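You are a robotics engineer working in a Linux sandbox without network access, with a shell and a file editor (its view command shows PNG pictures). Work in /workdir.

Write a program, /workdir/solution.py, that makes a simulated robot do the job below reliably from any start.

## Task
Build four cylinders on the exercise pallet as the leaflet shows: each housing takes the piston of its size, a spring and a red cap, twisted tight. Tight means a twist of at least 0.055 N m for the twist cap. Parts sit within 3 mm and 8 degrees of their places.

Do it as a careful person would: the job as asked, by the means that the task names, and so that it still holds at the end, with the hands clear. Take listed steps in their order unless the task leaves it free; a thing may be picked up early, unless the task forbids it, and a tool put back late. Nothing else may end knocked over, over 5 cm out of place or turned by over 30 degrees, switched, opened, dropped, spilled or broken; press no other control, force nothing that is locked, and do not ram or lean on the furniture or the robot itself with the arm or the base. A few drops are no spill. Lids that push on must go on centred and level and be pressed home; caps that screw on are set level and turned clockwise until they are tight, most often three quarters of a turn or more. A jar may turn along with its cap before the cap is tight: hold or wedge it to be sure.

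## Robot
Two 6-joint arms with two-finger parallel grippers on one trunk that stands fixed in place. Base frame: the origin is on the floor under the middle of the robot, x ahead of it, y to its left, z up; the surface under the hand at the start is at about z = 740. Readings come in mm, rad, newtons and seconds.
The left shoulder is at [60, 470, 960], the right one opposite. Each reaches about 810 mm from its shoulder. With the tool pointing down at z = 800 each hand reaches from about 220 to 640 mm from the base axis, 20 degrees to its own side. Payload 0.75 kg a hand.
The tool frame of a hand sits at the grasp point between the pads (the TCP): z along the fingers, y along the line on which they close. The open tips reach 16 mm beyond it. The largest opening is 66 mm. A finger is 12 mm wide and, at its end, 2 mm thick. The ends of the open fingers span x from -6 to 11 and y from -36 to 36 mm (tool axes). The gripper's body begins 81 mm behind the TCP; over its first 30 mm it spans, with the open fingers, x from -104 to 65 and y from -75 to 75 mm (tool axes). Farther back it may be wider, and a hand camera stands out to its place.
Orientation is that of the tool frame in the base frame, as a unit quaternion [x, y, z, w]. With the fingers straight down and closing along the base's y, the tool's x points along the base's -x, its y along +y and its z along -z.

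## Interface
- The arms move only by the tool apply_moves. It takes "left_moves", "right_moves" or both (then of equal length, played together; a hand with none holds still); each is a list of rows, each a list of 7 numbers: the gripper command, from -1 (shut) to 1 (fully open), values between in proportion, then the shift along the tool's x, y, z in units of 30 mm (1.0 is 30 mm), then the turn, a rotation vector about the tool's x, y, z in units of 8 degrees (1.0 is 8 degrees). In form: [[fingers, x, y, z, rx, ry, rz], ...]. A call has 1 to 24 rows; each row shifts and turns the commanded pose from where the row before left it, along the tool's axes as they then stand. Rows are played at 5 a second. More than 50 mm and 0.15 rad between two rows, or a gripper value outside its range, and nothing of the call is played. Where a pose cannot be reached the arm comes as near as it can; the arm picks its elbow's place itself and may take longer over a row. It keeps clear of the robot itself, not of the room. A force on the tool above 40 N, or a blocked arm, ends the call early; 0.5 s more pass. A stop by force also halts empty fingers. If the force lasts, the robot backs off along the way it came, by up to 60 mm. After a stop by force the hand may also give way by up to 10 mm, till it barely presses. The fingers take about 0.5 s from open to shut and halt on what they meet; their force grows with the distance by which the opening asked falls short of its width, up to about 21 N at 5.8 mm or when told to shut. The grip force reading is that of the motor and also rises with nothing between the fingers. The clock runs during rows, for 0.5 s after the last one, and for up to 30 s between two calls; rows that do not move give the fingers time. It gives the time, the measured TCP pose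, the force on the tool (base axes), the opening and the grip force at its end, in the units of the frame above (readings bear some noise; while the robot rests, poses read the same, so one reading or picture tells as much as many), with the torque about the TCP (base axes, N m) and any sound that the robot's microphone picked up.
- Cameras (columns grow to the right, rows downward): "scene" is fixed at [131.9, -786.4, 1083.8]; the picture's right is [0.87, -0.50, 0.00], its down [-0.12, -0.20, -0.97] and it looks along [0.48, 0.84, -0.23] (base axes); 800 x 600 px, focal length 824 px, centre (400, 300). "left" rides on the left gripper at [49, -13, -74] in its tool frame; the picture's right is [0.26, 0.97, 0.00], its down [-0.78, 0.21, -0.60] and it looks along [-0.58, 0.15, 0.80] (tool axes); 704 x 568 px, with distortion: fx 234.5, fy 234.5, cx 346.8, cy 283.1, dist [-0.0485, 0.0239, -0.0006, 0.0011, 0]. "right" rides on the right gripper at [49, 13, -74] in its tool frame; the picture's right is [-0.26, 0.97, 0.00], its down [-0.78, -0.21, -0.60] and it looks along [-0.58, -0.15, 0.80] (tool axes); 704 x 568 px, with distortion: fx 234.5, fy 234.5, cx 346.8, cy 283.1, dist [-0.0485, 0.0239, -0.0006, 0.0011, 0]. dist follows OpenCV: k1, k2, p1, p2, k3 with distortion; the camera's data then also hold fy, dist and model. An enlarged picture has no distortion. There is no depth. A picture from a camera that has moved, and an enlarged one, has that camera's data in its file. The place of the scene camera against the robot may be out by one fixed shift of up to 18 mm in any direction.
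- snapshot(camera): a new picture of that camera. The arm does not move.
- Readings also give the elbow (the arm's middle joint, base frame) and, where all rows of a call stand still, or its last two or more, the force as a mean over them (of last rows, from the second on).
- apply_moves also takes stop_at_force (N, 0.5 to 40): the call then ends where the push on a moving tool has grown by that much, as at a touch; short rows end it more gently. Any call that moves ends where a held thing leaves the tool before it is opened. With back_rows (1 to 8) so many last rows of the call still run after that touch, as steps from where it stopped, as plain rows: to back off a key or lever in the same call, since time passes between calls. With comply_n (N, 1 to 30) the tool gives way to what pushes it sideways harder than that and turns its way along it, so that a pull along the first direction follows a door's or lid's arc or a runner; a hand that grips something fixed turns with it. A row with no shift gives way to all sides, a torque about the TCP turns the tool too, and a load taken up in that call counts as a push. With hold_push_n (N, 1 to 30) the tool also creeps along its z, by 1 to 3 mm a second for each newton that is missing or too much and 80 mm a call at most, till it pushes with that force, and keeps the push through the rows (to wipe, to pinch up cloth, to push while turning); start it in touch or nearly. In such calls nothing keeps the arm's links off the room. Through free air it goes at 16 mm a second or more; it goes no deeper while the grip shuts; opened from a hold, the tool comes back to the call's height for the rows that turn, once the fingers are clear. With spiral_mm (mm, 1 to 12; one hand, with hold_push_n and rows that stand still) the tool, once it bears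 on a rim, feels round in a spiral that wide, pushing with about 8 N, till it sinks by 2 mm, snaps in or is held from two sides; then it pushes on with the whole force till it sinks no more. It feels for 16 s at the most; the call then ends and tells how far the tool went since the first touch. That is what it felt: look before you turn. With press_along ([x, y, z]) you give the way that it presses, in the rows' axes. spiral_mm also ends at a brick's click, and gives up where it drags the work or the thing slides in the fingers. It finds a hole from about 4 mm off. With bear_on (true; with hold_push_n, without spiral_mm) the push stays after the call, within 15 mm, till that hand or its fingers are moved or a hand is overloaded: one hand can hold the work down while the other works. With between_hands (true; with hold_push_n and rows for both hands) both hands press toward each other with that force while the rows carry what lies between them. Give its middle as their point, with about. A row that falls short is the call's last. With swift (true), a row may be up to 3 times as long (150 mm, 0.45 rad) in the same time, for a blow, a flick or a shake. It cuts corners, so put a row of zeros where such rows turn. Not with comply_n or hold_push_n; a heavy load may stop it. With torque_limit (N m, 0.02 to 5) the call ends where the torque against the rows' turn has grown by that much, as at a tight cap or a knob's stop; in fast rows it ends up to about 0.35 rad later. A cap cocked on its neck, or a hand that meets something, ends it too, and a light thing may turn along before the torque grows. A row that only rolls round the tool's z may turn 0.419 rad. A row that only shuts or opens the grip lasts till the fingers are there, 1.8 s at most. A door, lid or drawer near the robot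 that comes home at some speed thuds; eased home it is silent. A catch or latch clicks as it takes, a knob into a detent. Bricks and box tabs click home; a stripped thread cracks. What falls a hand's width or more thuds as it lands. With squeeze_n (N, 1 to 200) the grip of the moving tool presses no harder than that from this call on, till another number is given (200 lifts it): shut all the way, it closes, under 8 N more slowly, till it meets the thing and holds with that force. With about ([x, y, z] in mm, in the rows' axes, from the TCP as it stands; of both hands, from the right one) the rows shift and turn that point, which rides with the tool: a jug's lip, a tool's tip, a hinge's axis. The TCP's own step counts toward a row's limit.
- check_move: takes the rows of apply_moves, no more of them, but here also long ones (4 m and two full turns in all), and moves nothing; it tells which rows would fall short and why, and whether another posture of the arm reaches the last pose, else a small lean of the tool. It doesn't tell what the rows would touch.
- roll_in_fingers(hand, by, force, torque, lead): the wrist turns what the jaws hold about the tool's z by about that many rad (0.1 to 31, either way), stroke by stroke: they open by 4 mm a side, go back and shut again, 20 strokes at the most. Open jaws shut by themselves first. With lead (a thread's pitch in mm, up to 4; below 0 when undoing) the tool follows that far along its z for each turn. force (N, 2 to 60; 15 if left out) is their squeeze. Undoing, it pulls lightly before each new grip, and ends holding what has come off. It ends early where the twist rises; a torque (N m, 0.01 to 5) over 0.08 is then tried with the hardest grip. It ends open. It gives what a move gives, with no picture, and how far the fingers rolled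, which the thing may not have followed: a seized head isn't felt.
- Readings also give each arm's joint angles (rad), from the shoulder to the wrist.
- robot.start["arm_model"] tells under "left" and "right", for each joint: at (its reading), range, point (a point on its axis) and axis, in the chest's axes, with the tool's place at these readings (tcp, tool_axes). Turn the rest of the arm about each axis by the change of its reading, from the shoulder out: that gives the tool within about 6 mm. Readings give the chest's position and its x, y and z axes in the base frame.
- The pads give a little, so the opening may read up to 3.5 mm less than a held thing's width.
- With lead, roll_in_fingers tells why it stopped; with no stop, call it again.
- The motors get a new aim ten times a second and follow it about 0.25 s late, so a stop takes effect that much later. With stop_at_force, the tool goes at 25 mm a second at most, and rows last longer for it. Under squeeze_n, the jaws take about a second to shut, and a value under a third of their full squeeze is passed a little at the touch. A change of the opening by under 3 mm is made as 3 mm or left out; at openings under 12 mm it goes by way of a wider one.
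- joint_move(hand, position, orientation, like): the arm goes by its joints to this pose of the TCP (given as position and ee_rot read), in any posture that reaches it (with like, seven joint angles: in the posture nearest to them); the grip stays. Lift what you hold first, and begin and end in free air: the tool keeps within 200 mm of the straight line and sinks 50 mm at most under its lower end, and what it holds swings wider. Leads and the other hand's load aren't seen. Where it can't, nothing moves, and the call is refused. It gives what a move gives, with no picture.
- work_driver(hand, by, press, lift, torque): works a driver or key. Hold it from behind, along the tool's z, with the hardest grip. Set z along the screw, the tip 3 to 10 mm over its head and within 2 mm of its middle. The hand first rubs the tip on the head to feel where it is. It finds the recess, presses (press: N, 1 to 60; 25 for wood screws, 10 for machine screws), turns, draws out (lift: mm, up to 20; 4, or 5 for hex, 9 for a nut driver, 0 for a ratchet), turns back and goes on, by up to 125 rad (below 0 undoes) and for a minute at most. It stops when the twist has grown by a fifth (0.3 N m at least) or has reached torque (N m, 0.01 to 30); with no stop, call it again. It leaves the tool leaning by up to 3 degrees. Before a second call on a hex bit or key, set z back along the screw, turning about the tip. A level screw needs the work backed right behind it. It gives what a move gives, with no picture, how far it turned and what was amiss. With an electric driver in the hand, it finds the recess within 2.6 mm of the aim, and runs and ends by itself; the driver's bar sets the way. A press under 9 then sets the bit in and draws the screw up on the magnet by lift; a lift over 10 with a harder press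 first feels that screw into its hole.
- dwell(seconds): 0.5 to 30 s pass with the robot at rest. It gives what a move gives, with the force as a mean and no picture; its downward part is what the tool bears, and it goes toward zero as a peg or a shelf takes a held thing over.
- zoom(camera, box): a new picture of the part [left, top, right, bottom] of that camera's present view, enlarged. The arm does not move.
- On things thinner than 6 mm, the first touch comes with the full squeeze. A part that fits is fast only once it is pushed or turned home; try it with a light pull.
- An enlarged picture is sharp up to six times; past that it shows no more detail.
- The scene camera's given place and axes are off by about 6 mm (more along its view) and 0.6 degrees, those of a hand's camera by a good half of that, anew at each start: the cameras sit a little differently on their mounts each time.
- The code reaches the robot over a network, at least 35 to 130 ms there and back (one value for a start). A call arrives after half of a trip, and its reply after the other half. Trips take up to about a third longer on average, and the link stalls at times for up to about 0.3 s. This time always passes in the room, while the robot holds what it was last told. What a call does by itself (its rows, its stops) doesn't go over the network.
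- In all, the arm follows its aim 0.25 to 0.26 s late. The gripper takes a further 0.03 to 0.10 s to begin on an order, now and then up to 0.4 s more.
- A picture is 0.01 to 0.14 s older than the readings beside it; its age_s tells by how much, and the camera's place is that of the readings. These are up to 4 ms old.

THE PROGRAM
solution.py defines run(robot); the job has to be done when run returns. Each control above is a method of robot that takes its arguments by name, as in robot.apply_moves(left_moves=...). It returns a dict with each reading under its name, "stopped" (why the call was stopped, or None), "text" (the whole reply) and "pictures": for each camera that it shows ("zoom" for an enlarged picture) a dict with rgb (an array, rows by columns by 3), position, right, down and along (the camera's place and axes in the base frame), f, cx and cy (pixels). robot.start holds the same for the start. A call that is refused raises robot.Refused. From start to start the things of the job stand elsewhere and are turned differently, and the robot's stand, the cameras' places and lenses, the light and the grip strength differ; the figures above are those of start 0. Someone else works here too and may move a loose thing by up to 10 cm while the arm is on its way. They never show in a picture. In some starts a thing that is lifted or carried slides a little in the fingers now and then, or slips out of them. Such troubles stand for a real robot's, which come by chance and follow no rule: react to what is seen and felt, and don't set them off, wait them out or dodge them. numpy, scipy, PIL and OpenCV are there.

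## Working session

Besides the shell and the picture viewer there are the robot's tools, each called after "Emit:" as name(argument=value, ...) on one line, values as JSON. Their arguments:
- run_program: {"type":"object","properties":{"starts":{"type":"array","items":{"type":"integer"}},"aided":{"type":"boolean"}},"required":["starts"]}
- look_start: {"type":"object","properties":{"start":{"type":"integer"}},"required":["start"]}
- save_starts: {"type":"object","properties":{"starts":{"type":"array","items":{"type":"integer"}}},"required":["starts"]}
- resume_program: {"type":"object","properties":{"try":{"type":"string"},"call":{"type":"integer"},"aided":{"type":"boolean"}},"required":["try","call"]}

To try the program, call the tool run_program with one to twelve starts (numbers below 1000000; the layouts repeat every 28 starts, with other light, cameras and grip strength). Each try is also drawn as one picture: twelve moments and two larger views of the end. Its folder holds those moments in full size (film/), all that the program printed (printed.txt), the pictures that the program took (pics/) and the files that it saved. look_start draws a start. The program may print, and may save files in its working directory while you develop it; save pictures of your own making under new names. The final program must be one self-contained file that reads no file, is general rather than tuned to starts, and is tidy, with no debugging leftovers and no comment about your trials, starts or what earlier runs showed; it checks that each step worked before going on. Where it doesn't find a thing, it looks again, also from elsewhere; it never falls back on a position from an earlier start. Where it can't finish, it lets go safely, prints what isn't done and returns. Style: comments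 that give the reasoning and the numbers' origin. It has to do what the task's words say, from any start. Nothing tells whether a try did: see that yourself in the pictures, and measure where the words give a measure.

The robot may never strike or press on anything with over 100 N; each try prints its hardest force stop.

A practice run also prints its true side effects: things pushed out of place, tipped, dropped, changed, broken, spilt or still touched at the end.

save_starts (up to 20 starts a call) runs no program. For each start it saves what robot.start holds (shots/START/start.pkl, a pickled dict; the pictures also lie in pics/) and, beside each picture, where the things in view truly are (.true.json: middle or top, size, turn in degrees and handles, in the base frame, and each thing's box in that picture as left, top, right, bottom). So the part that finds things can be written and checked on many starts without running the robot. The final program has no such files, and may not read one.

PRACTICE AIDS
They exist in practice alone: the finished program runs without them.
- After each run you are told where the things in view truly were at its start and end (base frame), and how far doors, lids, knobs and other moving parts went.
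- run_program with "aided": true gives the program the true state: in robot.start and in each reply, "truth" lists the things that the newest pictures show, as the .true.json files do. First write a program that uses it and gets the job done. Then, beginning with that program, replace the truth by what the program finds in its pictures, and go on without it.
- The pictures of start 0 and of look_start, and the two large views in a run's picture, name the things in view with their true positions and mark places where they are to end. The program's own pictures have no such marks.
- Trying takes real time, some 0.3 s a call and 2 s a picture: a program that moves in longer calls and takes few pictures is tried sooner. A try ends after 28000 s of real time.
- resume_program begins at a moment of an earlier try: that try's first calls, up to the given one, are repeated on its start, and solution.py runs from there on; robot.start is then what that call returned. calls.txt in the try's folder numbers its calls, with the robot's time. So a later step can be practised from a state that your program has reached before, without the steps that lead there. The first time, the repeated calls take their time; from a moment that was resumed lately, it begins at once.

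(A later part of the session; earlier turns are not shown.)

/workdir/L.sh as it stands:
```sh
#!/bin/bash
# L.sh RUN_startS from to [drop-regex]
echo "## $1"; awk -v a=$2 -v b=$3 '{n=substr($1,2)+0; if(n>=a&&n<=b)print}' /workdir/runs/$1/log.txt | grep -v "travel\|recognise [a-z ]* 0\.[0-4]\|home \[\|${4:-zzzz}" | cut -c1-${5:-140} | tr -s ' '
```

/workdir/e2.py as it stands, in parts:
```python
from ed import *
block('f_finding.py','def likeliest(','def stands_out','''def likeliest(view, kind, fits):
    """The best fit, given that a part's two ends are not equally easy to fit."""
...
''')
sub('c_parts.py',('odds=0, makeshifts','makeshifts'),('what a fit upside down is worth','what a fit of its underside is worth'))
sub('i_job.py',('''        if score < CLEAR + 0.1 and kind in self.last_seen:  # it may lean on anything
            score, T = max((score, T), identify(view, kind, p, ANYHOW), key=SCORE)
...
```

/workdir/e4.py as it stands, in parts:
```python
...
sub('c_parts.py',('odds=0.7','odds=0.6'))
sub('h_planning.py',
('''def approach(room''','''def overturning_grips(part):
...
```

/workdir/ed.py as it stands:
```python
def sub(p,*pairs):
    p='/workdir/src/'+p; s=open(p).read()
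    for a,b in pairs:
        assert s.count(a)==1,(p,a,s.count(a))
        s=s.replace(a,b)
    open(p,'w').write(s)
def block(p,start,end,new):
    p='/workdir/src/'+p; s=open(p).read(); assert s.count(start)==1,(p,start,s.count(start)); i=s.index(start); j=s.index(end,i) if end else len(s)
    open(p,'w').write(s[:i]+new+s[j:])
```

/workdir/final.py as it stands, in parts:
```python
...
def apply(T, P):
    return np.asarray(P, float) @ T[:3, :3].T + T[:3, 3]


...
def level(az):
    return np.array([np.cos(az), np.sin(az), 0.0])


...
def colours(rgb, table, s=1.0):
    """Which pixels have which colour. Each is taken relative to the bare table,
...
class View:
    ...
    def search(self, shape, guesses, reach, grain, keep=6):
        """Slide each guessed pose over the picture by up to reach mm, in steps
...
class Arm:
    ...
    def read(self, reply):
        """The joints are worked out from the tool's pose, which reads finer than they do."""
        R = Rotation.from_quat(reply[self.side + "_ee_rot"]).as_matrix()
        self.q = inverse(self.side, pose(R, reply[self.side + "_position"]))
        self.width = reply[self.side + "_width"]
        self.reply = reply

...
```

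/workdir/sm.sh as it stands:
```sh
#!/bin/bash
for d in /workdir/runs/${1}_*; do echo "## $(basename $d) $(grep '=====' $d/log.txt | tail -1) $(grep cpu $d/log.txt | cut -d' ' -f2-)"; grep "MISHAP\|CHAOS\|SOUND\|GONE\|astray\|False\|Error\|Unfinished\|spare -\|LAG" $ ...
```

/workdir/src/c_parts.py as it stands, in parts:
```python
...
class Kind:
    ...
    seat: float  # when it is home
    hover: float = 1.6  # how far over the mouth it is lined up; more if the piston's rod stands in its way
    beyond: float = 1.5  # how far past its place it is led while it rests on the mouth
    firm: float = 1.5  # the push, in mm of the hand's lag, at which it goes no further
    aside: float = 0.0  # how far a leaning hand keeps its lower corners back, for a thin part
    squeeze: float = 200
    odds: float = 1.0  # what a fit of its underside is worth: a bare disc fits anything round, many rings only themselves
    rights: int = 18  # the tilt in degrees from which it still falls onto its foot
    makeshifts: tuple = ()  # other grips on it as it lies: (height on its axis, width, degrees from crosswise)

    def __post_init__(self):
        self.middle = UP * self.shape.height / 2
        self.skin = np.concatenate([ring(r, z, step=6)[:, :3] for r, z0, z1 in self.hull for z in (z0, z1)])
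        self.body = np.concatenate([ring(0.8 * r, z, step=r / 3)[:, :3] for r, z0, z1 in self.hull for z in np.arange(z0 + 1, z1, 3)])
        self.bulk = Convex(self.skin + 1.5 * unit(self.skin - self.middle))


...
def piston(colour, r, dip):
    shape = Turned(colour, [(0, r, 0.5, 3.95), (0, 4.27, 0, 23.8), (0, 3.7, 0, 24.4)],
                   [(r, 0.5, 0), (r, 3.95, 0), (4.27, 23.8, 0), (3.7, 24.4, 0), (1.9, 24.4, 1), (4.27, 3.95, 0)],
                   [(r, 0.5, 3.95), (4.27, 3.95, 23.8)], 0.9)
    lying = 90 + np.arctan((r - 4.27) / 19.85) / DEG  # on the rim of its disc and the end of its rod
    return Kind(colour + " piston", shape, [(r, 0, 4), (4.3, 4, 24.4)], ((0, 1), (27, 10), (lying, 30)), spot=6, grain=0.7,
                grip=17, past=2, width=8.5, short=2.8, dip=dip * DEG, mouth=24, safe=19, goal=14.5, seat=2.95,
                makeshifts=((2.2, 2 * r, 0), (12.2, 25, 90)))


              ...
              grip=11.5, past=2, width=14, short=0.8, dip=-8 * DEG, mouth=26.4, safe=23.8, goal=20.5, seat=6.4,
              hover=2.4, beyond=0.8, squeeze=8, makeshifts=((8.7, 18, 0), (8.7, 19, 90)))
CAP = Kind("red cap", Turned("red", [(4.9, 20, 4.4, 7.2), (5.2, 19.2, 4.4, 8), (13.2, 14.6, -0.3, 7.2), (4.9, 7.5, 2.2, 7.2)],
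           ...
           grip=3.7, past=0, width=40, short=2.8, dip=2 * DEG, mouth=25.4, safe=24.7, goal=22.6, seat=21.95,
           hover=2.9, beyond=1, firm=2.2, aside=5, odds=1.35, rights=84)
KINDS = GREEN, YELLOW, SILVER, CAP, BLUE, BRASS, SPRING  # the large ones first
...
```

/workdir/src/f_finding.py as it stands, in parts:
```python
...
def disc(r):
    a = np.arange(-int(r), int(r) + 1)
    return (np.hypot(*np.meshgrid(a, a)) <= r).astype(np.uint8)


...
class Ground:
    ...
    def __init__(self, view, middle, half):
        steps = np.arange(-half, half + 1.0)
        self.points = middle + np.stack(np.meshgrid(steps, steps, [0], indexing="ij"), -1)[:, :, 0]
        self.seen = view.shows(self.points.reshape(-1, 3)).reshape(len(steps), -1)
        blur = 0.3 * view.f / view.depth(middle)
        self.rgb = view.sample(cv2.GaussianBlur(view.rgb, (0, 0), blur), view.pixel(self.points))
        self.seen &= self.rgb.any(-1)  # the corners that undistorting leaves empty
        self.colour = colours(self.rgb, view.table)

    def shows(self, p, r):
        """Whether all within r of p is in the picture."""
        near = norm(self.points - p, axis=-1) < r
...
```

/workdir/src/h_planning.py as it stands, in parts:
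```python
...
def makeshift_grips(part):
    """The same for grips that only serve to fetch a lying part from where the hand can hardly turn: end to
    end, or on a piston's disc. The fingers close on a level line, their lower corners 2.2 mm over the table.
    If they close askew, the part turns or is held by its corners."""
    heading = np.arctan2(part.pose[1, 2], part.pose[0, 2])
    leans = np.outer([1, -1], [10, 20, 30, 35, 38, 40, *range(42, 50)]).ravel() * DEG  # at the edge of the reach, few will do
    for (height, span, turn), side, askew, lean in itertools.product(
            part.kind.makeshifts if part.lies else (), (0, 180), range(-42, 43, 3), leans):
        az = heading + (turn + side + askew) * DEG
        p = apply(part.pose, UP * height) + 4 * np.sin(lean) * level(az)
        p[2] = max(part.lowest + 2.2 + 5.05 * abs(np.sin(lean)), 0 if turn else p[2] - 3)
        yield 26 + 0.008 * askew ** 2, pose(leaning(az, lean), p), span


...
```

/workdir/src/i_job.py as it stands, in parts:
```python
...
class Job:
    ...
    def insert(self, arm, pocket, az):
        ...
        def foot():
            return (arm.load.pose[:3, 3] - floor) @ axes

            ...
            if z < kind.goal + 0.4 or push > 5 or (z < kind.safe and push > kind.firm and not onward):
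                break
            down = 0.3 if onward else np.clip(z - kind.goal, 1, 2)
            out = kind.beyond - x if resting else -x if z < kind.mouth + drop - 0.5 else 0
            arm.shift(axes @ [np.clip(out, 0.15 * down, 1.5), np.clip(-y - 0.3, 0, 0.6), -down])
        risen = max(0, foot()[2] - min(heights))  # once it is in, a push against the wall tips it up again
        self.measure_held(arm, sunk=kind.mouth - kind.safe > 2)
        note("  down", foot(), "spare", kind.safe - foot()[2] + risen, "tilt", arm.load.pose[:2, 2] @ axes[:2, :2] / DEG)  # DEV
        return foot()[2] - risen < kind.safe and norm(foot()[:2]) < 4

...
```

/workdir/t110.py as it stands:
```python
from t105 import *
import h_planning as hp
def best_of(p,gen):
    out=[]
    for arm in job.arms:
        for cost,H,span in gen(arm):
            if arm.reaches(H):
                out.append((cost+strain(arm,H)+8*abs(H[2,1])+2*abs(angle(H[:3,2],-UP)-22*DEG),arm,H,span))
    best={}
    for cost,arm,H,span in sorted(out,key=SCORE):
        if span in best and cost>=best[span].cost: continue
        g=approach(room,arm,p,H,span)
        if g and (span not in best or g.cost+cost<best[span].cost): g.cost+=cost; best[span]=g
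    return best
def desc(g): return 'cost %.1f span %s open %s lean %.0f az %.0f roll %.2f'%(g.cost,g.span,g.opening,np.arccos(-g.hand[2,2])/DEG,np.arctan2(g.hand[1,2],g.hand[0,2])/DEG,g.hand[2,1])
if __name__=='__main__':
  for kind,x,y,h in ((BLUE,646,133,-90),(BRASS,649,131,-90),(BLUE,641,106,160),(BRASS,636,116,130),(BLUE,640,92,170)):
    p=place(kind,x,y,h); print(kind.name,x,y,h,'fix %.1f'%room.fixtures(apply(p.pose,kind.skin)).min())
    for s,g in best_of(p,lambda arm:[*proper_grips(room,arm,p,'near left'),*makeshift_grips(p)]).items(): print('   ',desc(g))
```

```bash
cd /workdir && python3 - <<'E'
import glob,re,numpy as np
rows=[]
for f in sorted(glob.glob('runs/0[5-7]*_start*/log.txt')):
    if int(f[5:8])<56: continue
    L=open(f).read().split('\n'); cap=False
    for i,l in enumerate(L):
        if '=====' in l: cap='===== 3' in l
        m=re.search(r' down \[ *([-\d.]+) +([-\d.]+) +([-\d.]+) *\] spare ([-\d.]+) tilt (.*)',l)
        if cap and m:
            nxt=next((x for x in L[i+1:] if 'seated?' in x or ' down ' in x or 'MISHAP' in x or '=====' in x),'')
            rows.append((float(m[4]),float(m[3]),m[1],m[2],m[5],f[5:17],l.split()[0],' '.join(nxt.split()[1:])[:60]))
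rows.sort(); print(len(rows),np.percentile([r[0] for r in rows],[1,5,25,50,75,95]))
for r in rows[:14]: print(*r)
E
```

```text
282 [-0.4966 -0.17    0.7425  1.505   1.9275  2.65  ]
-1.72 26.4 2. 0.7 [1.3 0. ] 067_start341 #576 set down 4.66 tilt 5.06
-0.78 25.6 0.8 0.3 [1.  0.1] 072_start359 #639 down [ 1.6 -0.2 24.3] spare 0.39 tilt [ 1.4 -0.2]
-0.61 26.0 1.1 0.3 [2.4 0.1] 071_start353 #670 set down -0.09 tilt 5.63
-0.47 25.2 1.6 0.5 [ 6.1 -0.1] 062_start293 #765 MISHAP chaos: the held thing left the tool
-0.44 25.8 1.3 0.8 [2.8 0.2] 067_start341 #538 down [ 1.5 0.8 26.2] spare -0.34 tilt [3.9 0.1]
-0.4 25.1 3. 0.5 [ 0.7 -0.2] 072_start359 #627 down [ 0.8 0.3 25.6] spare -0.78 tilt [1. 0.1]
-0.34 26.2 1.5 0.8 [3.9 0.1] 067_start341 #551 down [ 2.6 0.5 25.1] spare -0.17 tilt [1.6 0. ]
-0.33 25.4 2.5 0.2 [1.7 0.1] 060_start291 #745 down [ 1.7 -0.4 25.2] spare -0.32 tilt [1.5 0. ]
-0.32 25.0 1.8 0. [1.9 0. ] 064_start323 #666 down [ 2.2 0.4 26. ] spare -0.31 tilt [ 1.6 -0.4]
-0.32 25.2 1.7 -0.4 [1.5 0. ] 060_start291 #757 down [ 3.3 -0.8 26.1] spare 0.20 tilt [4.6 0.5]
-0.31 26.0 2.2 0.4 [ 1.6 -0.4] 064_start323 #681 down [ 3.2 -0.4 26.3] spare -0.24 tilt [ 3.9 -0.7]
-0.24 25.9 2.9 1.1 [5.2 0.6] 071_start353 #658 down [ 1.1 0.3 26. ] spare -0.61 tilt [2.4 0.1]
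-0.24 26.3 3.2 -0.4 [ 3.9 -0.7] 064_start323 #697 down [ 2.2 -0.2 25.2] spare -0.23 tilt [ 1.8 -0.3]
-0.23 25.2 2.2 -0.2 [ 1.8 -0.3] 064_start323 #711 set down 1.05 tilt 5.67
```

```bash
cd /workdir && python3 - <<'E'
from ed import *
sub('f_finding.py',("""        self.colour = colours(self.rgb, view.table)
""","""        self.colour = colours(self.rgb, view.table)
        streaks = colours(self.rgb, view.table, 0.87)["brass"]  # brass mirrors the table in between
        self.colour["brass"] = cv2.morphologyEx(streaks.astype(np.uint8), cv2.MORPH_CLOSE, disc(2)) > 0
"""))
sub('c_parts.py',
("""    makeshifts: tuple = ()  # other grips on it as it lies: (height on its axis, width, degrees from crosswise)
""","""    grace: float = 0.0  # how far above safe it is still let go: a cap that has caught would lift its housing out
    makeshifts: tuple = ()  # other grips on it as it lies: (height on its axis, width, degrees from crosswise, cost)
"""),
("makeshifts=((2.2, 2 * r, 0), (12.2, 25, 90)))","makeshifts=((2.2, 2 * r, 0, 34), (12.2, 25, 90, 26)))"),
("makeshifts=((8.7, 18, 0), (8.7, 19, 90)))","makeshifts=((8.7, 18, 0, 26), (8.7, 19, 90, 26)))"),
("firm=2.2, aside=5, odds=1.35, rights=84)","firm=2.2, aside=5, odds=1.35, rights=84, grace=1)"))
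sub('i_job.py',("return foot()[2] - risen < kind.safe and","return foot()[2] - risen < kind.safe + kind.grace and"))
sub('h_planning.py',
("""    If they close askew, the part turns or is held by its corners.\"\"\"""","""    If they close askew, a part taken end to end turns into line, but a disc is held by its corners and may
    spin away: that grip costs more, and the fingertips go 2.5 mm farther for it.\"\"\""""),
("for (height, span, turn), side, askew, lean in","for (height, span, turn, cost), side, askew, lean in"),
("p = apply(part.pose, UP * height) + 4 * np.sin(lean) * level(az)","p = apply(part.pose, UP * height) + (8 if height < 4 else 4) * np.sin(lean) * level(az)"),
("yield 26 + 0.008 * askew ** 2,","yield cost + 0.008 * askew ** 2,"))
E
python3 t110.py; ./go.sh zzz
```

```text
[521.2  37.5 792.7] 0.5437517771125082
blue piston 646 133 -90 fix 11.8
    cost 37.0 span 25 open 36 lean 30 az -18 roll 0.00
    cost 40.0 span 19.5 open 35.5 lean 38 az -69 roll 0.00
brass piston 649 131 -90 fix 14.8
    cost 35.4 span 25 open 36 lean 30 az -21 roll 0.00
    cost 44.4 span 15.6 open 31.6 lean 43 az -69 roll 0.00
blue piston 641 106 160 fix -1.9
    cost 46.5 span 19.5 open 26.5 lean 38 az -44 roll 0.00
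brass piston 636 116 130 fix -0.1
blue piston 640 92 170 fix -2.5
```

Emit:
run_program(starts=[411,415,416,399,400,404,406,408,414,417,426,413])

```text
start 411: the program ran to its end; ended at 1081 s after 711 calls; force stops 0; side effects: none; picture: runs/079_start411/film.png
truly, at the start (base frame, mm): narrow housing middle [677.0, 424.0, 758.0], turned 78.0 degrees; narrow piston middle [575.0, 334.0, 760.0], turned 157.0 degrees; piston spring middle [537.0, -163.0, 756.0], turned -171.0 degrees; wide housing middle [471.0, 260.0, 760.0], turned 130.0 degrees; wide piston middle [611.0, 395.0, 760.0], turned 62.0 degrees; piston spring middle [525.0, -195.0, 756.0], turned -90.0 degrees; wide housing middle [578.0, 451.0, 758.0], turned -103.0 degrees; wide piston middle [646.0, 131.0, 747.0], turned -164.0 degrees; piston spring middle [431.0, -230.0, 748.0], turned 154.0 degrees; wide housing middle [624.0, 339.0, 760.0], turned -79.0 degrees; wide piston middle [472.0, 200.0, 760.0], turned -71.0 degrees; piston spring middle [492.0, -283.0, 756.0], turned 82.0 degrees; twist cap middle [610.0, -126.0, 762.0], turned -90.0 degrees; twist cap middle [610.0, -195.0, 762.0], turned -65.0 degrees; twist cap middle [610.0, -265.0, 762.0], turned -40.0 degrees; twist cap middle [610.0, -334.0, 762.0], turned -15.0 degrees
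truly, at the end (base frame, mm): narrow housing middle [576.0, 68.0, 801.0], turned 35.0 degrees; wide housing middle [575.0, 1.0, 801.0], turned -122.0 degrees; wide piston middle [465.0, 1.0, 804.0], turned 9.0 degrees; wide housing middle [465.0, 1.0, 801.0], turned 114.0 degrees; wide housing middle [465.0, 69.0, 801.0], turned -126.0 degrees; twist cap middle [576.0, 68.0, 814.0], turned -68.0 degrees; twist cap middle [575.0, 1.0, 814.0], turned -82.0 degrees; twist cap middle [465.0, 69.0, 814.0], turned -64.0 degrees; twist cap middle [465.0, 1.0, 814.0], turned -32.0 degrees; hose plug middle [498.0, -422.0, 746.0], turned -90.0 degrees; hose plug middle [498.0, 492.0, 746.0], turned 90.0 degrees; housing board middle [565.0, 300.0, 744.0], turned -90.0 degrees; hose plug middle [498.0, -523.0, 746.0], turned 90.0 degrees; hose plug middle [498.0, 528.0, 746.0], turned -90.0 degrees; cap board middle [566.0, -229.0, 753.0], turned -90.0 degrees; hose plug middle [498.0, 557.0, 746.0], turned 90.0 degrees
The far left cylinder is built; its cap took 0.12 N m.
The far right cylinder is built; its cap took 0.07 N m.
The near left cylinder is built; its cap took 0.09 N m.
The near right cylinder is built; its cap took 0.09 N m.
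DONE
calls 711 real 1427

start 415: the program ran to its end; ended at 1432 s after 805 calls; force stops 0; side effects: none; picture: runs/079_start415/film.png
truly, at the start (base frame, mm): narrow housing middle [546.0, 386.0, 760.0], turned -140.0 degrees; narrow piston middle [649.0, 132.0, 746.0], turned -35.0 degrees; piston spring middle [531.0, -138.0, 756.0], turned 134.0 degrees; wide housing middle [615.0, 407.0, 760.0], turned -127.0 degrees; wide piston middle [676.0, 330.0, 755.0], turned -132.0 degrees; piston spring middle [539.0, -245.0, 756.0], turned 10.0 degrees; wide housing middle [454.0, 367.0, 758.0], turned -90.0 degrees; wide piston middle [517.0, 186.0, 760.0], turned -85.0 degrees; piston spring middle [396.0, -330.0, 748.0], turned 47.0 degrees; wide housing middle [455.0, 434.0, 758.0], turned 70.0 degrees; wide piston middle [489.0, 292.0, 760.0], turned -169.0 degrees; piston spring middle [481.0, -216.0, 756.0], turned 107.0 degrees; twist cap middle [610.0, -126.0, 762.0], turned -90.0 degrees; twist cap middle [610.0, -195.0, 762.0], turned -65.0 degrees; twist cap middle [610.0, -265.0, 762.0], turned -40.0 degrees; twist cap middle [610.0, -334.0, 762.0], turned -15.0 degrees
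truly, at the end (base frame, mm): narrow housing middle [576.0, 68.0, 801.0], turned 143.0 degrees; narrow piston middle [577.0, 68.0, 804.0], turned 7.0 degrees; wide housing middle [576.0, 1.0, 801.0], turned 122.0 degrees; wide piston middle [466.0, 1.0, 804.0], turned 160.0 degrees; piston spring middle [466.0, 71.0, 804.0], turned 27.0 degrees; wide housing middle [465.0, 69.0, 801.0], turned 21.0 degrees; piston spring middle [466.0, 1.0, 804.0], turned 24.0 degrees; wide housing middle [465.0, 1.0, 801.0], turned 146.0 degrees; wide piston middle [465.0, 70.0, 804.0], turned 156.0 degrees; piston spring middle [577.0, 68.0, 804.0], turned 149.0 degrees; twist cap middle [576.0, 1.0, 814.0], turned -152.0 degrees; twist cap middle [465.0, 69.0, 814.0], turned -39.0 degrees; twist cap middle [465.0, 1.0, 814.0], turned -36.0 degrees; hose plug middle [498.0, -422.0, 746.0], turned -90.0 degrees; hose plug middle [498.0, -458.0, 746.0], turned 90.0 degrees; hose plug middle [498.0, -487.0, 746.0], turned -90.0 degrees
The far left cylinder is built; its cap took 0.15 N m.
The far right cylinder is built; its cap took 0.07 N m.
The near left cylinder is built; its cap took 0.15 N m.
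The near right cylinder is built; its cap took 0.15 N m.
DONE
calls 805 real 2330

start 416: the program ran to its end; ended at 930 s after 640 calls; force stops 0; side effects: none; picture: runs/079_start416/film.png
truly, at the start (base frame, mm): narrow housing middle [660.0, 329.0, 760.0], turned -78.0 degrees; narrow piston middle [673.0, 159.0, 752.0], turned -110.0 degrees; piston spring middle [486.0, -155.0, 756.0], turned -53.0 degrees; wide housing middle [471.0, 448.0, 758.0], turned 98.0 degrees; wide piston middle [550.0, 271.0, 760.0], turned 82.0 degrees; piston spring middle [540.0, -152.0, 756.0], turned -46.0 degrees; wide housing middle [454.0, 325.0, 758.0], turned 128.0 degrees; wide piston middle [663.0, 421.0, 760.0], turned 104.0 degrees; piston spring middle [521.0, -234.0, 756.0], turned 147.0 degrees; wide housing middle [580.0, 431.0, 760.0], turned -102.0 degrees; wide piston middle [580.0, 195.0, 760.0], turned -14.0 degrees; piston spring middle [491.0, -298.0, 756.0], turned -110.0 degrees; twist cap middle [604.0, -129.0, 762.0], turned -88.0 degrees; twist cap middle [607.0, -199.0, 762.0], turned -63.0 degrees; twist cap middle [610.0, -268.0, 762.0], turned -38.0 degrees; twist cap middle [612.0, -338.0, 762.0], turned -13.0 degrees
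truly, at the end (base frame, mm): narrow housing middle [576.0, 68.0, 801.0], turned -108.0 degrees; wide housing middle [576.0, 1.0, 801.0], turned -41.0 degrees; wide housing middle [465.0, 68.0, 801.0], turned -111.0 degrees; wide piston middle [466.0, 1.0, 804.0], turned 58.0 degrees; wide housing middle [465.0, 1.0, 801.0], turned -145.0 degrees; twist cap middle [576.0, 68.0, 814.0], turned -55.0 degrees; twist cap middle [576.0, 1.0, 814.0], turned -67.0 degrees; twist cap middle [465.0, 68.0, 814.0], turned -66.0 degrees; twist cap middle [465.0, 1.0, 814.0], turned -34.0 degrees; hose plug middle [498.0, -422.0, 746.0], turned -90.0 degrees; hose plug middle [498.0, 492.0, 746.0], turned 90.0 degrees; housing board middle [565.0, 300.0, 744.0], turned -90.0 degrees; cap board middle [566.0, -234.0, 753.0], turned -88.0 degrees; hose plug middle [498.0, 528.0, 746.0], turned -90.0 degrees; hose plug middle [498.0, 557.0, 746.0], turned 90.0 degrees; air hose middle [601.0, -440.0, 743.0]
The far left cylinder is built; its cap took 0.08 N m.
The far right cylinder is built; its cap took 0.11 N m.
The near left cylinder is built; its cap took 0.06 N m.
The near right cylinder is built; its cap took 0.12 N m.
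DONE
calls 640 real 1251

start 399: the program ran to its end; ended at 1117 s after 708 calls; force stops 0; side effects: none; picture: runs/079_start399/film.png
truly, at the start (base frame, mm): narrow housing middle [466.0, 450.0, 758.0], turned 1.0 degrees; narrow piston middle [691.0, 281.0, 746.0], turned 90.0 degrees; piston spring middle [565.0, -287.0, 756.0], turned 83.0 degrees; wide housing middle [637.0, 196.0, 760.0], turned 174.0 degrees; wide piston middle [602.0, 262.0, 760.0], turned -33.0 degrees; piston spring middle [495.0, -167.0, 756.0], turned -9.0 degrees; wide housing middle [619.0, 349.0, 760.0], turned -70.0 degrees; wide piston middle [435.0, 383.0, 747.0], turned -94.0 degrees; piston spring middle [518.0, -255.0, 756.0], turned 90.0 degrees; wide housing middle [457.0, 201.0, 759.0], turned 91.0 degrees; wide piston middle [476.0, 264.0, 760.0], turned 27.0 degrees; piston spring middle [465.0, -315.0, 747.0], turned -105.0 degrees; twist cap middle [624.0, -135.0, 762.0], turned -89.0 degrees; twist cap middle [625.0, -205.0, 762.0], turned -64.0 degrees; twist cap middle [626.0, -274.0, 762.0], turned -39.0 degrees; twist cap middle [628.0, -344.0, 762.0], turned -14.0 degrees
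truly, at the end (base frame, mm): narrow housing middle [577.0, 68.0, 801.0], turned -132.0 degrees; wide housing middle [576.0, 1.0, 801.0], turned 131.0 degrees; wide housing middle [465.0, 1.0, 801.0], turned -128.0 degrees; wide piston middle [466.0, 2.0, 804.0], turned 154.0 degrees; wide housing middle [465.0, 69.0, 801.0], turned 40.0 degrees; wide piston middle [577.0, 1.0, 804.0], turned 132.0 degrees; twist cap middle [576.0, 1.0, 814.0], turned -140.0 degrees; twist cap middle [577.0, 68.0, 814.0], turned -59.0 degrees; twist cap middle [465.0, 69.0, 814.0], turned -36.0 degrees; twist cap middle [465.0, 1.0, 814.0], turned -33.0 degrees; hose plug middle [498.0, -422.0, 746.0], turned -90.0 degrees; housing board middle [565.0, 300.0, 744.0], turned -90.0 degrees; hose plug middle [498.0, 492.0, 746.0], turned 90.0 degrees; hose plug middle [498.0, 528.0, 746.0], turned -90.0 degrees; cap board middle [582.0, -240.0, 753.0], turned -89.0 degrees; hose plug middle [498.0, 557.0, 746.0], turned 90.0 degrees
The far left cylinder is built; its cap took 0.14 N m.
The far right cylinder is built; its cap took 0.10 N m.
The near left cylinder is built; its cap took 0.10 N m.
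The near right cylinder is built; its cap took 0.14 N m.
DONE
calls 708 real 1472

start 400: the program ran to its end; ended at 1139 s after 692 calls; force stops 0; side effects: none; picture: runs/079_start400/film.png
truly, at the start (base frame, mm): narrow housing middle [585.0, 333.0, 760.0], turned 167.0 degrees; narrow piston middle [689.0, 360.0, 746.0], turned -80.0 degrees; piston spring middle [478.0, -383.0, 748.0], turned -130.0 degrees; wide housing middle [476.0, 242.0, 760.0], turned 32.0 degrees; wide piston middle [571.0, 401.0, 760.0], turned -169.0 degrees; piston spring middle [504.0, -195.0, 756.0], turned 150.0 degrees; wide housing middle [624.0, 436.0, 760.0], turned 168.0 degrees; wide piston middle [469.0, 307.0, 760.0], turned -62.0 degrees; piston spring middle [411.0, -263.0, 748.0], turned -122.0 degrees; wide housing middle [673.0, 197.0, 758.0], turned -105.0 degrees; wide piston middle [542.0, 227.0, 760.0], turned -80.0 degrees; piston spring middle [498.0, -320.0, 756.0], turned -49.0 degrees; twist cap middle [610.0, -126.0, 762.0], turned -90.0 degrees; twist cap middle [610.0, -195.0, 762.0], turned -65.0 degrees; twist cap middle [610.0, -265.0, 762.0], turned -40.0 degrees; twist cap middle [610.0, -335.0, 762.0], turned -15.0 degrees
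truly, at the end (base frame, mm): narrow housing middle [576.0, 68.0, 801.0], turned 104.0 degrees; wide housing middle [577.0, 1.0, 801.0], turned 133.0 degrees; wide piston middle [466.0, 2.0, 804.0], turned 160.0 degrees; wide housing middle [465.0, 69.0, 801.0], turned 117.0 degrees; wide piston middle [466.0, 69.0, 804.0], turned -87.0 degrees; wide housing middle [465.0, 1.0, 801.0], turned -165.0 degrees; twist cap middle [576.0, 68.0, 814.0], turned -75.0 degrees; twist cap middle [577.0, 1.0, 814.0], turned -135.0 degrees; twist cap middle [465.0, 69.0, 814.0], turned -85.0 degrees; twist cap middle [465.0, 1.0, 814.0], turned -34.0 degrees; hose plug middle [498.0, -422.0, 746.0], turned -90.0 degrees; hose plug middle [498.0, -458.0, 746.0], turned 90.0 degrees; hose plug middle [498.0, -487.0, 746.0], turned -90.0 degrees; hose plug middle [498.0, 492.0, 746.0], turned 90.0 degrees; housing board middle [565.0, 300.0, 744.0], turned -90.0 degrees; hose plug middle [498.0, -523.0, 746.0], turned 90.0 degrees
The far left cylinder is built; its cap took 0.15 N m.
The far right cylinder is built; its cap took 0.08 N m.
The near left cylinder is built; its cap took 0.14 N m.
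The near right cylinder is built; its cap took 0.10 N m.
DONE
calls 692 real 1629

start 404: the program ran to its end; ended at 1056 s after 705 calls; force stops 0; side effects: none; picture: runs/079_start404/film.png
truly, at the start (base frame, mm): narrow housing middle [471.0, 285.0, 760.0], turned 147.0 degrees; narrow piston middle [677.0, 161.0, 746.0], turned 117.0 degrees; piston spring middle [670.0, -173.0, 756.0], turned -35.0 degrees; wide housing middle [638.0, 411.0, 760.0], turned 146.0 degrees; wide piston middle [477.0, 227.0, 760.0], turned 90.0 degrees; piston spring middle [562.0, -393.0, 747.0], turned 1.0 degrees; wide housing middle [544.0, 395.0, 760.0], turned -60.0 degrees; wide piston middle [469.0, 377.0, 760.0], turned -80.0 degrees; piston spring middle [456.0, -226.0, 748.0], turned -31.0 degrees; wide housing middle [579.0, 259.0, 760.0], turned 131.0 degrees; wide piston middle [623.0, 315.0, 760.0], turned -92.0 degrees; piston spring middle [530.0, -214.0, 756.0], turned -113.0 degrees; twist cap middle [617.0, -134.0, 762.0], turned -91.0 degrees; twist cap middle [615.0, -204.0, 762.0], turned -66.0 degrees; twist cap middle [614.0, -273.0, 762.0], turned -41.0 degrees; twist cap middle [612.0, -343.0, 762.0], turned -16.0 degrees
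truly, at the end (base frame, mm): narrow housing middle [577.0, 68.0, 801.0], turned -108.0 degrees; wide housing middle [576.0, 1.0, 801.0], turned 51.0 degrees; wide piston middle [577.0, 1.0, 804.0], turned -169.0 degrees; piston spring middle [465.0, 1.0, 804.0], turned 154.0 degrees; wide housing middle [465.0, 1.0, 801.0], turned -103.0 degrees; wide piston middle [465.0, 70.0, 804.0], turned -107.0 degrees; wide housing middle [466.0, 70.0, 801.0], turned 108.0 degrees; wide piston middle [466.0, 1.0, 804.0], turned -129.0 degrees; twist cap middle [577.0, 68.0, 814.0], turned -122.0 degrees; twist cap middle [576.0, 1.0, 814.0], turned -68.0 degrees; twist cap middle [466.0, 70.0, 814.0], turned -33.0 degrees; twist cap middle [465.0, 1.0, 814.0], turned -36.0 degrees; hose plug middle [498.0, -422.0, 746.0], turned -90.0 degrees; hose plug middle [498.0, -458.0, 746.0], turned 90.0 degrees; hose plug middle [498.0, -487.0, 746.0], turned -90.0 degrees; housing board middle [560.0, 280.0, 744.0], turned -92.0 degrees
The far left cylinder is built; its cap took 0.08 N m.
The far right cylinder is built; its cap took 0.08 N m.
The near left cylinder is built; its cap took 0.12 N m.
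The near right cylinder is built; its cap took 0.11 N m.
DONE
calls 705 real 1406

start 406: the program ran to its end; ended at 1164 s after 758 calls; force stops 0; side effects: none; picture: runs/079_start406/film.png
truly, at the start (base frame, mm): narrow housing middle [454.0, 283.0, 758.0], turned -128.0 degrees; narrow piston middle [479.0, 352.0, 760.0], turned -155.0 degrees; piston spring middle [536.0, -167.0, 756.0], turned 127.0 degrees; wide housing middle [480.0, 410.0, 760.0], turned -139.0 degrees; wide piston middle [699.0, 332.0, 747.0], turned -109.0 degrees; piston spring middle [656.0, -375.0, 756.0], turned 88.0 degrees; wide housing middle [557.0, 407.0, 760.0], turned -28.0 degrees; wide piston middle [611.0, 212.0, 760.0], turned -62.0 degrees; piston spring middle [492.0, -226.0, 756.0], turned 18.0 degrees; wide housing middle [606.0, 307.0, 760.0], turned 104.0 degrees; wide piston middle [641.0, 422.0, 760.0], turned -168.0 degrees; piston spring middle [462.0, -308.0, 756.0], turned -162.0 degrees; twist cap middle [606.0, -143.0, 762.0], turned -90.0 degrees; twist cap middle [606.0, -213.0, 762.0], turned -65.0 degrees; twist cap middle [606.0, -283.0, 762.0], turned -40.0 degrees; twist cap middle [606.0, -352.0, 762.0], turned -15.0 degrees
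truly, at the end (base frame, mm): narrow housing middle [576.0, 68.0, 801.0], turned -157.0 degrees; wide housing middle [576.0, 0.0, 801.0], turned -37.0 degrees; wide piston middle [466.0, 68.0, 804.0], turned 151.0 degrees; wide housing middle [465.0, 1.0, 801.0], turned -73.0 degrees; wide housing middle [465.0, 68.0, 801.0], turned 83.0 degrees; wide piston middle [466.0, 1.0, 804.0], turned 142.0 degrees; twist cap middle [576.0, 68.0, 814.0], turned -76.0 degrees; twist cap middle [576.0, 0.0, 814.0], turned -42.0 degrees; twist cap middle [465.0, 68.0, 814.0], turned -38.0 degrees; twist cap middle [465.0, 1.0, 814.0], turned -34.0 degrees; hose plug middle [498.0, -422.0, 746.0], turned -90.0 degrees; hose plug middle [498.0, -458.0, 746.0], turned 90.0 degrees; hose plug middle [498.0, -487.0, 746.0], turned -90.0 degrees; hose plug middle [498.0, 492.0, 746.0], turned 90.0 degrees; cap board middle [563.0, -247.0, 753.0], turned -90.0 degrees; housing board middle [567.0, 309.0, 744.0], turned -92.0 degrees
The far left cylinder is built; its cap took 0.07 N m.
The far right cylinder is built; its cap took 0.10 N m.
The near left cylinder is built; its cap took 0.10 N m.
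The near right cylinder is built; its cap took 0.08 N m.
DONE
calls 758 real 1518

start 408: the program ran to its end; ended at 1145 s after 766 calls; force stops 0; side effects: none; picture: runs/079_start408/film.png
truly, at the start (base frame, mm): narrow housing middle [623.0, 308.0, 760.0], turned -153.0 degrees; narrow piston middle [691.0, 430.0, 746.0], turned -102.0 degrees; piston spring middle [670.0, -266.0, 747.0], turned -90.0 degrees; wide housing middle [592.0, 227.0, 760.0], turned 88.0 degrees; wide piston middle [452.0, 282.0, 755.0], turned 106.0 degrees; piston spring middle [480.0, -181.0, 756.0], turned 141.0 degrees; wide housing middle [492.0, 412.0, 760.0], turned 49.0 degrees; wide piston middle [561.0, 338.0, 760.0], turned -104.0 degrees; piston spring middle [460.0, -317.0, 756.0], turned 16.0 degrees; wide housing middle [503.0, 215.0, 760.0], turned 161.0 degrees; wide piston middle [469.0, 321.0, 760.0], turned -169.0 degrees; piston spring middle [503.0, -304.0, 756.0], turned -39.0 degrees; twist cap middle [597.0, -126.0, 762.0], turned -90.0 degrees; twist cap middle [598.0, -196.0, 762.0], turned -65.0 degrees; twist cap middle [598.0, -265.0, 762.0], turned -40.0 degrees; twist cap middle [598.0, -335.0, 762.0], turned -15.0 degrees
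truly, at the end (base frame, mm): narrow housing middle [576.0, 68.0, 801.0], turned 178.0 degrees; narrow piston middle [576.0, 68.0, 804.0], turned 16.0 degrees; piston spring middle [466.0, 3.0, 804.0], turned -73.0 degrees; wide housing middle [576.0, 1.0, 801.0], turned 9.0 degrees; wide piston middle [576.0, 2.0, 804.0], turned -156.0 degrees; wide housing middle [465.0, 2.0, 801.0], turned -21.0 degrees; wide piston middle [465.0, 2.0, 804.0], turned -159.0 degrees; piston spring middle [465.0, 70.0, 804.0], turned 84.0 degrees; wide housing middle [465.0, 70.0, 801.0], turned 126.0 degrees; wide piston middle [465.0, 70.0, 804.0], turned 146.0 degrees; piston spring middle [577.0, 2.0, 804.0], turned 10.0 degrees; twist cap middle [576.0, 68.0, 814.0], turned -114.0 degrees; twist cap middle [576.0, 1.0, 814.0], turned -69.0 degrees; twist cap middle [465.0, 70.0, 814.0], turned -38.0 degrees; twist cap middle [465.0, 2.0, 814.0], turned -17.0 degrees; hose plug middle [498.0, -422.0, 746.0], turned -90.0 degrees
The far left cylinder is built; its cap took 0.07 N m.
The far right cylinder is built; its cap took 0.11 N m.
The near left cylinder is built; its cap took 0.06 N m.
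The near right cylinder is built; its cap took 0.09 N m.
DONE
calls 766 real 1530

start 414: the program ran to its end; ended at 1026 s after 680 calls; force stops 0; side effects: none; picture: runs/079_start414/film.png
truly, at the start (base frame, mm): narrow housing middle [543.0, 267.0, 760.0], turned -53.0 degrees; narrow piston middle [662.0, 263.0, 760.0], turned 38.0 degrees; piston spring middle [520.0, -157.0, 756.0], turned 7.0 degrees; wide housing middle [481.0, 198.0, 760.0], turned 168.0 degrees; wide piston middle [696.0, 191.0, 747.0], turned -104.0 degrees; piston spring middle [551.0, -303.0, 756.0], turned 2.0 degrees; wide housing middle [580.0, 387.0, 760.0], turned 136.0 degrees; wide piston middle [625.0, 260.0, 760.0], turned 22.0 degrees; piston spring middle [511.0, -276.0, 756.0], turned 132.0 degrees; wide housing middle [469.0, 377.0, 760.0], turned 53.0 degrees; wide piston middle [484.0, 326.0, 760.0], turned 90.0 degrees; piston spring middle [403.0, -237.0, 748.0], turned -34.0 degrees; twist cap middle [613.0, -127.0, 762.0], turned -88.0 degrees; twist cap middle [616.0, -196.0, 762.0], turned -63.0 degrees; twist cap middle [619.0, -266.0, 762.0], turned -38.0 degrees; twist cap middle [622.0, -335.0, 762.0], turned -13.0 degrees
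truly, at the end (base frame, mm): narrow housing middle [577.0, 68.0, 801.0], turned -101.0 degrees; wide housing middle [576.0, 1.0, 801.0], turned -108.0 degrees; wide piston middle [465.0, 2.0, 804.0], turned 160.0 degrees; wide housing middle [465.0, 1.0, 801.0], turned 91.0 degrees; wide piston middle [465.0, 70.0, 804.0], turned -16.0 degrees; wide housing middle [465.0, 69.0, 801.0], turned 15.0 degrees; wide piston middle [575.0, 1.0, 804.0], turned -169.0 degrees; twist cap middle [577.0, 68.0, 814.0], turned -91.0 degrees; twist cap middle [576.0, 1.0, 814.0], turned -70.0 degrees; twist cap middle [465.0, 69.0, 814.0], turned -37.0 degrees; twist cap middle [465.0, 1.0, 814.0], turned -34.0 degrees; hose plug middle [498.0, -422.0, 746.0], turned -90.0 degrees; hose plug middle [498.0, -458.0, 746.0], turned 90.0 degrees; hose plug middle [498.0, -487.0, 746.0], turned -90.0 degrees; housing board middle [565.0, 300.0, 744.0], turned -90.0 degrees; hose plug middle [498.0, -523.0, 746.0], turned 90.0 degrees
The far left cylinder is built; its cap took 0.16 N m.
The far right cylinder is built; its cap took 0.08 N m.
The near left cylinder is built; its cap took 0.08 N m.
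The near right cylinder is built; its cap took 0.13 N m.
DONE
calls 680 real 1400

start 417: the program ran to its end; ended at 1035 s after 686 calls; force stops 0; side effects: none; picture: runs/079_start417/film.png
truly, at the start (base frame, mm): narrow housing middle [523.0, 283.0, 760.0], turned 7.0 degrees; narrow piston middle [688.0, 176.0, 746.0], turned -89.0 degrees; piston spring middle [493.0, -126.0, 756.0], turned -25.0 degrees; wide housing middle [610.0, 195.0, 760.0], turned -50.0 degrees; wide piston middle [487.0, 336.0, 760.0], turned -61.0 degrees; piston spring middle [476.0, -367.0, 756.0], turned 32.0 degrees; wide housing middle [476.0, 415.0, 760.0], turned 81.0 degrees; wide piston middle [654.0, 357.0, 760.0], turned -85.0 degrees; piston spring middle [460.0, -237.0, 756.0], turned 49.0 degrees; wide housing middle [610.0, 265.0, 760.0], turned 30.0 degrees; wide piston middle [493.0, 194.0, 760.0], turned 73.0 degrees; piston spring middle [522.0, -218.0, 756.0], turned -160.0 degrees; twist cap middle [603.0, -133.0, 762.0], turned -92.0 degrees; twist cap middle [601.0, -202.0, 762.0], turned -67.0 degrees; twist cap middle [599.0, -272.0, 762.0], turned -42.0 degrees; twist cap middle [597.0, -341.0, 762.0], turned -17.0 degrees
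truly, at the end (base frame, mm): narrow housing middle [577.0, 68.0, 801.0], turned -56.0 degrees; narrow piston middle [576.0, 68.0, 804.0], turned 156.0 degrees; wide housing middle [576.0, 1.0, 801.0], turned -99.0 degrees; wide piston middle [466.0, 69.0, 804.0], turned -89.0 degrees; wide housing middle [465.0, 1.0, 801.0], turned -8.0 degrees; wide piston middle [465.0, 1.0, 804.0], turned -130.0 degrees; wide housing middle [465.0, 69.0, 801.0], turned -4.0 degrees; wide piston middle [577.0, 1.0, 804.0], turned -15.0 degrees; twist cap middle [577.0, 68.0, 814.0], turned -97.0 degrees; twist cap middle [576.0, 1.0, 814.0], turned -44.0 degrees; twist cap middle [465.0, 69.0, 814.0], turned -36.0 degrees; twist cap middle [465.0, 1.0, 814.0], turned -36.0 degrees; hose plug middle [498.0, -422.0, 746.0], turned -90.0 degrees; hose plug middle [498.0, -458.0, 746.0], turned 90.0 degrees; hose plug middle [498.0, -487.0, 746.0], turned -90.0 degrees; hose plug middle [498.0, 492.0, 746.0], turned 90.0 degrees
The far left cylinder is built; its cap took 0.15 N m.
The far right cylinder is built; its cap took 0.07 N m.
The near left cylinder is built; its cap took 0.09 N m.
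The near right cylinder is built; its cap took 0.12 N m.
DONE
calls 686 real 1421

start 426: the program ran to its end; ended at 1092 s after 672 calls; force stops 0; side effects: none; picture: runs/079_start426/film.png
truly, at the start (base frame, mm): narrow housing middle [534.0, 274.0, 760.0], turned 76.0 degrees; narrow piston middle [458.0, 213.0, 746.0], turned -53.0 degrees; piston spring middle [666.0, -68.0, 747.0], turned -6.0 degrees; wide housing middle [549.0, 426.0, 760.0], turned 33.0 degrees; wide piston middle [456.0, 439.0, 755.0], turned -18.0 degrees; piston spring middle [663.0, -251.0, 756.0], turned 169.0 degrees; wide housing middle [632.0, 377.0, 760.0], turned 165.0 degrees; wide piston middle [597.0, 237.0, 760.0], turned 100.0 degrees; piston spring middle [442.0, -214.0, 747.0], turned 92.0 degrees; wide housing middle [640.0, 307.0, 760.0], turned -4.0 degrees; wide piston middle [483.0, 398.0, 760.0], turned 158.0 degrees; piston spring middle [448.0, -287.0, 747.0], turned 92.0 degrees; twist cap middle [610.0, -126.0, 762.0], turned -90.0 degrees; twist cap middle [610.0, -195.0, 762.0], turned -65.0 degrees; twist cap middle [610.0, -265.0, 762.0], turned -40.0 degrees; twist cap middle [610.0, -334.0, 762.0], turned -15.0 degrees
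truly, at the end (base frame, mm): narrow housing middle [576.0, 69.0, 801.0], turned 36.0 degrees; narrow piston middle [576.0, 69.0, 804.0], turned 1.0 degrees; piston spring middle [670.0, -13.0, 747.0], turned -5.0 degrees; wide housing middle [576.0, 1.0, 801.0], turned -115.0 degrees; wide piston middle [466.0, 2.0, 804.0], turned -103.0 degrees; piston spring middle [466.0, 69.0, 804.0], turned -167.0 degrees; wide housing middle [465.0, 1.0, 801.0], turned 129.0 degrees; wide piston middle [576.0, 1.0, 804.0], turned 10.0 degrees; piston spring middle [577.0, 68.0, 804.0], turned -143.0 degrees; wide housing middle [465.0, 68.0, 801.0], turned -34.0 degrees; wide piston middle [466.0, 68.0, 804.0], turned 107.0 degrees; piston spring middle [577.0, 0.0, 804.0], turned -156.0 degrees; twist cap middle [610.0, -126.0, 762.0], turned -90.0 degrees; twist cap middle [610.0, -195.0, 762.0], turned -65.0 degrees; twist cap middle [610.0, -265.0, 762.0], turned -40.0 degrees; twist cap middle [610.0, -334.0, 762.0], turned -15.0 degrees
stop
calls 672 real 1690

start 413: the program ran to its end; ended at 1042 s after 687 calls; force stops 0; side effects: none; picture: runs/079_start413/film.png
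truly, at the start (base frame, mm): narrow housing middle [647.0, 351.0, 760.0], turned 176.0 degrees; narrow piston middle [477.0, 212.0, 760.0], turned 134.0 degrees; piston spring middle [561.0, -116.0, 756.0], turned -121.0 degrees; wide housing middle [473.0, 418.0, 760.0], turned -101.0 degrees; wide piston middle [592.0, 427.0, 760.0], turned -7.0 degrees; piston spring middle [685.0, -167.0, 747.0], turned -92.0 degrees; wide housing middle [650.0, 427.0, 760.0], turned 28.0 degrees; wide piston middle [489.0, 280.0, 760.0], turned 44.0 degrees; piston spring middle [525.0, -265.0, 756.0], turned -90.0 degrees; wide housing middle [669.0, 148.0, 757.0], turned 166.0 degrees; wide piston middle [548.0, 230.0, 760.0], turned -64.0 degrees; piston spring middle [413.0, -303.0, 748.0], turned 71.0 degrees; twist cap middle [610.0, -126.0, 762.0], turned -90.0 degrees; twist cap middle [610.0, -195.0, 762.0], turned -65.0 degrees; twist cap middle [610.0, -265.0, 762.0], turned -40.0 degrees; twist cap middle [610.0, -334.0, 762.0], turned -15.0 degrees
truly, at the end (base frame, mm): narrow housing middle [576.0, 68.0, 801.0], turned 147.0 degrees; wide housing middle [576.0, 0.0, 801.0], turned -15.0 degrees; wide piston middle [465.0, 2.0, 804.0], turned -73.0 degrees; wide housing middle [465.0, 2.0, 801.0], turned -31.0 degrees; wide housing middle [465.0, 70.0, 801.0], turned 144.0 degrees; twist cap middle [576.0, 68.0, 814.0], turned -135.0 degrees; twist cap middle [576.0, 0.0, 814.0], turned -132.0 degrees; twist cap middle [465.0, 70.0, 814.0], turned -102.0 degrees; twist cap middle [465.0, 2.0, 814.0], turned -34.0 degrees; hose plug middle [498.0, -422.0, 746.0], turned -90.0 degrees; hose plug middle [498.0, 492.0, 746.0], turned 90.0 degrees; housing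 board middle [565.0, 300.0, 744.0], turned -90.0 degrees; cap board middle [568.0, -230.0, 753.0], turned -90.0 degrees; hose plug middle [498.0, 528.0, 746.0], turned -90.0 degrees; hose plug middle [498.0, 557.0, 746.0], turned 90.0 degrees; air hose middle [601.0, -440.0, 743.0]
The far left cylinder is built; its cap took 0.08 N m.
The far right cylinder is built; its cap took 0.10 N m.
Not sure: the near left cap is on and was turned, but not felt to be tight.
The near right cylinder is built; its cap took 0.08 N m.
DONE
calls 687 real 1461
```

```bash
cd /workdir && ./sm.sh 079 100 10
```

```text
## 079_start399 #707 ===== end t 1113 real 1470 cpu 120.49
#206   down [-0.9 -0.  25.6] spare -6.62 tilt [3.8 0.2]
13.72 3|9.70 3|9.91 3|13.90 3|
## 079_start400 #691 ===== end t 1134 real 1626 cpu 231.07
#304 MISHAP the black spring is not where it was
14.54 3|8.27 3|13.89 3|10.06 3|
## 079_start404 #704 ===== end t 1052 real 1404 cpu 114.62
#567   down [ 2.3  0.9 25.1] spare -0.03 tilt [ 2.  -0.1]
8.46 3|7.99 3|12.16 3|11.17 3|
## 079_start406 #757 ===== end t 1160 real 1515 cpu 115.41
#65   recognise silver housing 0.25 [439.3 -32.2 743. ] tilt 96.03 low 721.79 out False
#265 LAG left 6.43 0.09
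#267 LAG left 5.76 0.08
#268 LAG left 3.39 0.07
#272 LAG left 4.60 0.06
#274 LAG left 2.56 0.08
#276 LAG left 2.57 0.08
#281 LAG left 3.30 0.06
#282 LAG left 8.31 0.07
#285 LAG left 3.25 0.05
7.17 3|9.67 3|9.62 3|8.17 3|
## 079_start408 #765 ===== end t 1141 real 1527 cpu 138.80
#161 MISHAP the hand did not get to the brass piston
#173 MISHAP the fingers did not close on the brass piston
#406   down [ 3.  -0.2 26.4] spare -2.56 tilt [-8.4  0.1]
#538 MISHAP the red cap is not where it was
7.25 3|11.22 3|6.22 3|8.85 3|
## 079_start411 #710 ===== end t 1076 real 1424 cpu 110.62
#45   recognise silver housing 0.31 [700.7 190.7 783.8] tilt 72.43 low 761.01 out False
#441   down [ 3.   0.4 26. ] spare -2.24 tilt [-8.1  0.3]
12.49 3|7.36 4|8.74 4|8.56 3|
## 079_start413 #686 ===== end t 1038 real 1458 cpu 97.98
7.69 3|9.86 3|5.55 6|7.86 3|
## 079_start414 #679 ===== end t 1022 real 1397 cpu 100.86
#139 LAG left 18.58 0.03
15.59 3|8.22 3|7.72 3|13.12 3|
## 079_start415 #804 ===== end t 1428 real 2327 cpu 444.51
#366 MISHAP the black spring is not where it was
14.71 3|7.02 4|14.59 3|15.06 3|
## 079_start416 #639 ===== end t 925 real 1249 cpu 88.39
7.58 3|11.25 3|6.22 3|11.56 3|
## 079_start417 #685 ===== end t 1031 real 1418 cpu 104.37
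#41   recognise brass piston 0.40 [597.  207.7 763.2] tilt 52.12 low 749.57 out False
14.86 3|7.40 3|8.60 3|12.46 3|
## 079_start426 #501 ===== 2 near right t 791 real 1185 cpu 396.24
#432 MISHAP the black spring is not where it was
#460 MISHAP no way to grasp the black spring
```

```bash
cd /workdir && ./L.sh 079_start426 395 470 "lower\|housing" 130 | head -50; echo; ./L.sh 079_start426 495 680 "lower\|housing" 130 | head -20; grep -c "recognise black" runs/079_start426/log.txt runs/079_start415/log.txt runs/079_start400/log.txt
```

```text
## 079_start426
#396 watch black spring 0.81 moved [-0. 0. 0.] tilt 0.46 low 740.16
#397 shut miss [ 1.1 -0.3 -0.1] w 13.30
#400 held 0.82 slid [ 0. -0. -0.1] swung 0.43 pitch 24.62 w 13.30 y -0.03
#410 held 0.56 slid [ 0. -0. 0.] swung 0.00 pitch 24.62 w 13.30 y -0.03
#410 down [ 0.7 0.5 19.4] spare 4.36 tilt [-7.2 0.2]
#414 seated? black spring True 0.59 [-0.3 0.2 -0.8] tilt 0.00
#414 ===== 2 near left t 599 real 771
#421 recognise red cap 0.85 [ 605.8 -125.3 761.9] tilt 0.24 low 757.79 out True
#422 recognise red cap 0.78 [ 605.6 -264.9 762.9] tilt 1.55 low 758.52 out True
#423 recognise red cap 0.81 [ 605.6 -195.1 762.3] tilt 1.15 low 758.05 out True
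#424 recognise black spring 0.89 [ 659.1 -251.3 755.9] tilt 0.36 low 747.09 out True
#427 recognise black spring 0.88 [661.7 -66.6 745.3] tilt 90.65 low 738.36 out True
#430 recognise black spring 0.89 [663.1 -66.8 744.9] tilt 90.46 low 737.96 out True
#430 grasp right cost 43.91 lean 49.00 pitch 112.17 way [ 0.4 0.5 -1. ] span 19 open 35
#432 watch black spring 0.16 moved [-3.5 4.2 21.2] tilt 96.30 low 760.13
#432 MISHAP the black spring is not where it was
#437 recognise black spring 0.89 [666.9 -11.8 745. ] tilt 89.43 low 737.99 out True
#451 recognise black spring 0.91 [667.2 -12.2 744.9] tilt 89.12 low 737.72 out True
#460 MISHAP no way to grasp the black spring

## 079_start426
#497 held 0.51 slid [0. 0. 0.] swung 0.00 pitch 25.65 w 14.10 y 0.06
#497 down [ 0.5 0.2 20.5] spare 3.31 tilt [-7.8 0.3]
#501 seated? black spring True 0.60 [ 0.4 -0.5 -0.6] tilt 0.00
#501 ===== 2 near right t 791 real 1185
#506 recognise black spring 0.91 [667. -12. 745.2] tilt 90.73 low 738.11 out True
#509 MISHAP no way to grasp the black spring
#515 recognise black spring 0.90 [667. -12.2 744.8] tilt 89.10 low 737.64 out True
#515 MISHAP no way to grasp the black spring
#521 recognise black spring 0.91 [666.1 -12.7 744.3] tilt 90.86 low 737.28 out True
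#525 MISHAP no way to grasp the black spring
#531 recognise black spring 0.91 [667. -12.8 744.6] tilt 89.02 low 737.43 out True
#532 MISHAP no way to grasp the black spring
#540 recognise black spring 0.91 [667.2 -12.2 744.8] tilt 89.23 low 737.67 out True
#541 MISHAP no way to grasp the black spring
#547 recognise black spring 0.91 [667.1 -12.3 745.1] tilt 90.72 low 738.09 out True
#547 MISHAP no way to grasp the black spring
#554 recognise black spring 0.91 [666.8 -11.8 745. ] tilt 90.78 low 737.97 out True
#554 MISHAP no way to grasp the black spring
#560 recognise black spring 0.91 [666.3 -12.5 744.5] tilt 89.24 low 737.37 out True
runs/079_start426/log.txt:95
runs/079_start415/log.txt:98
runs/079_start400/log.txt:35
```

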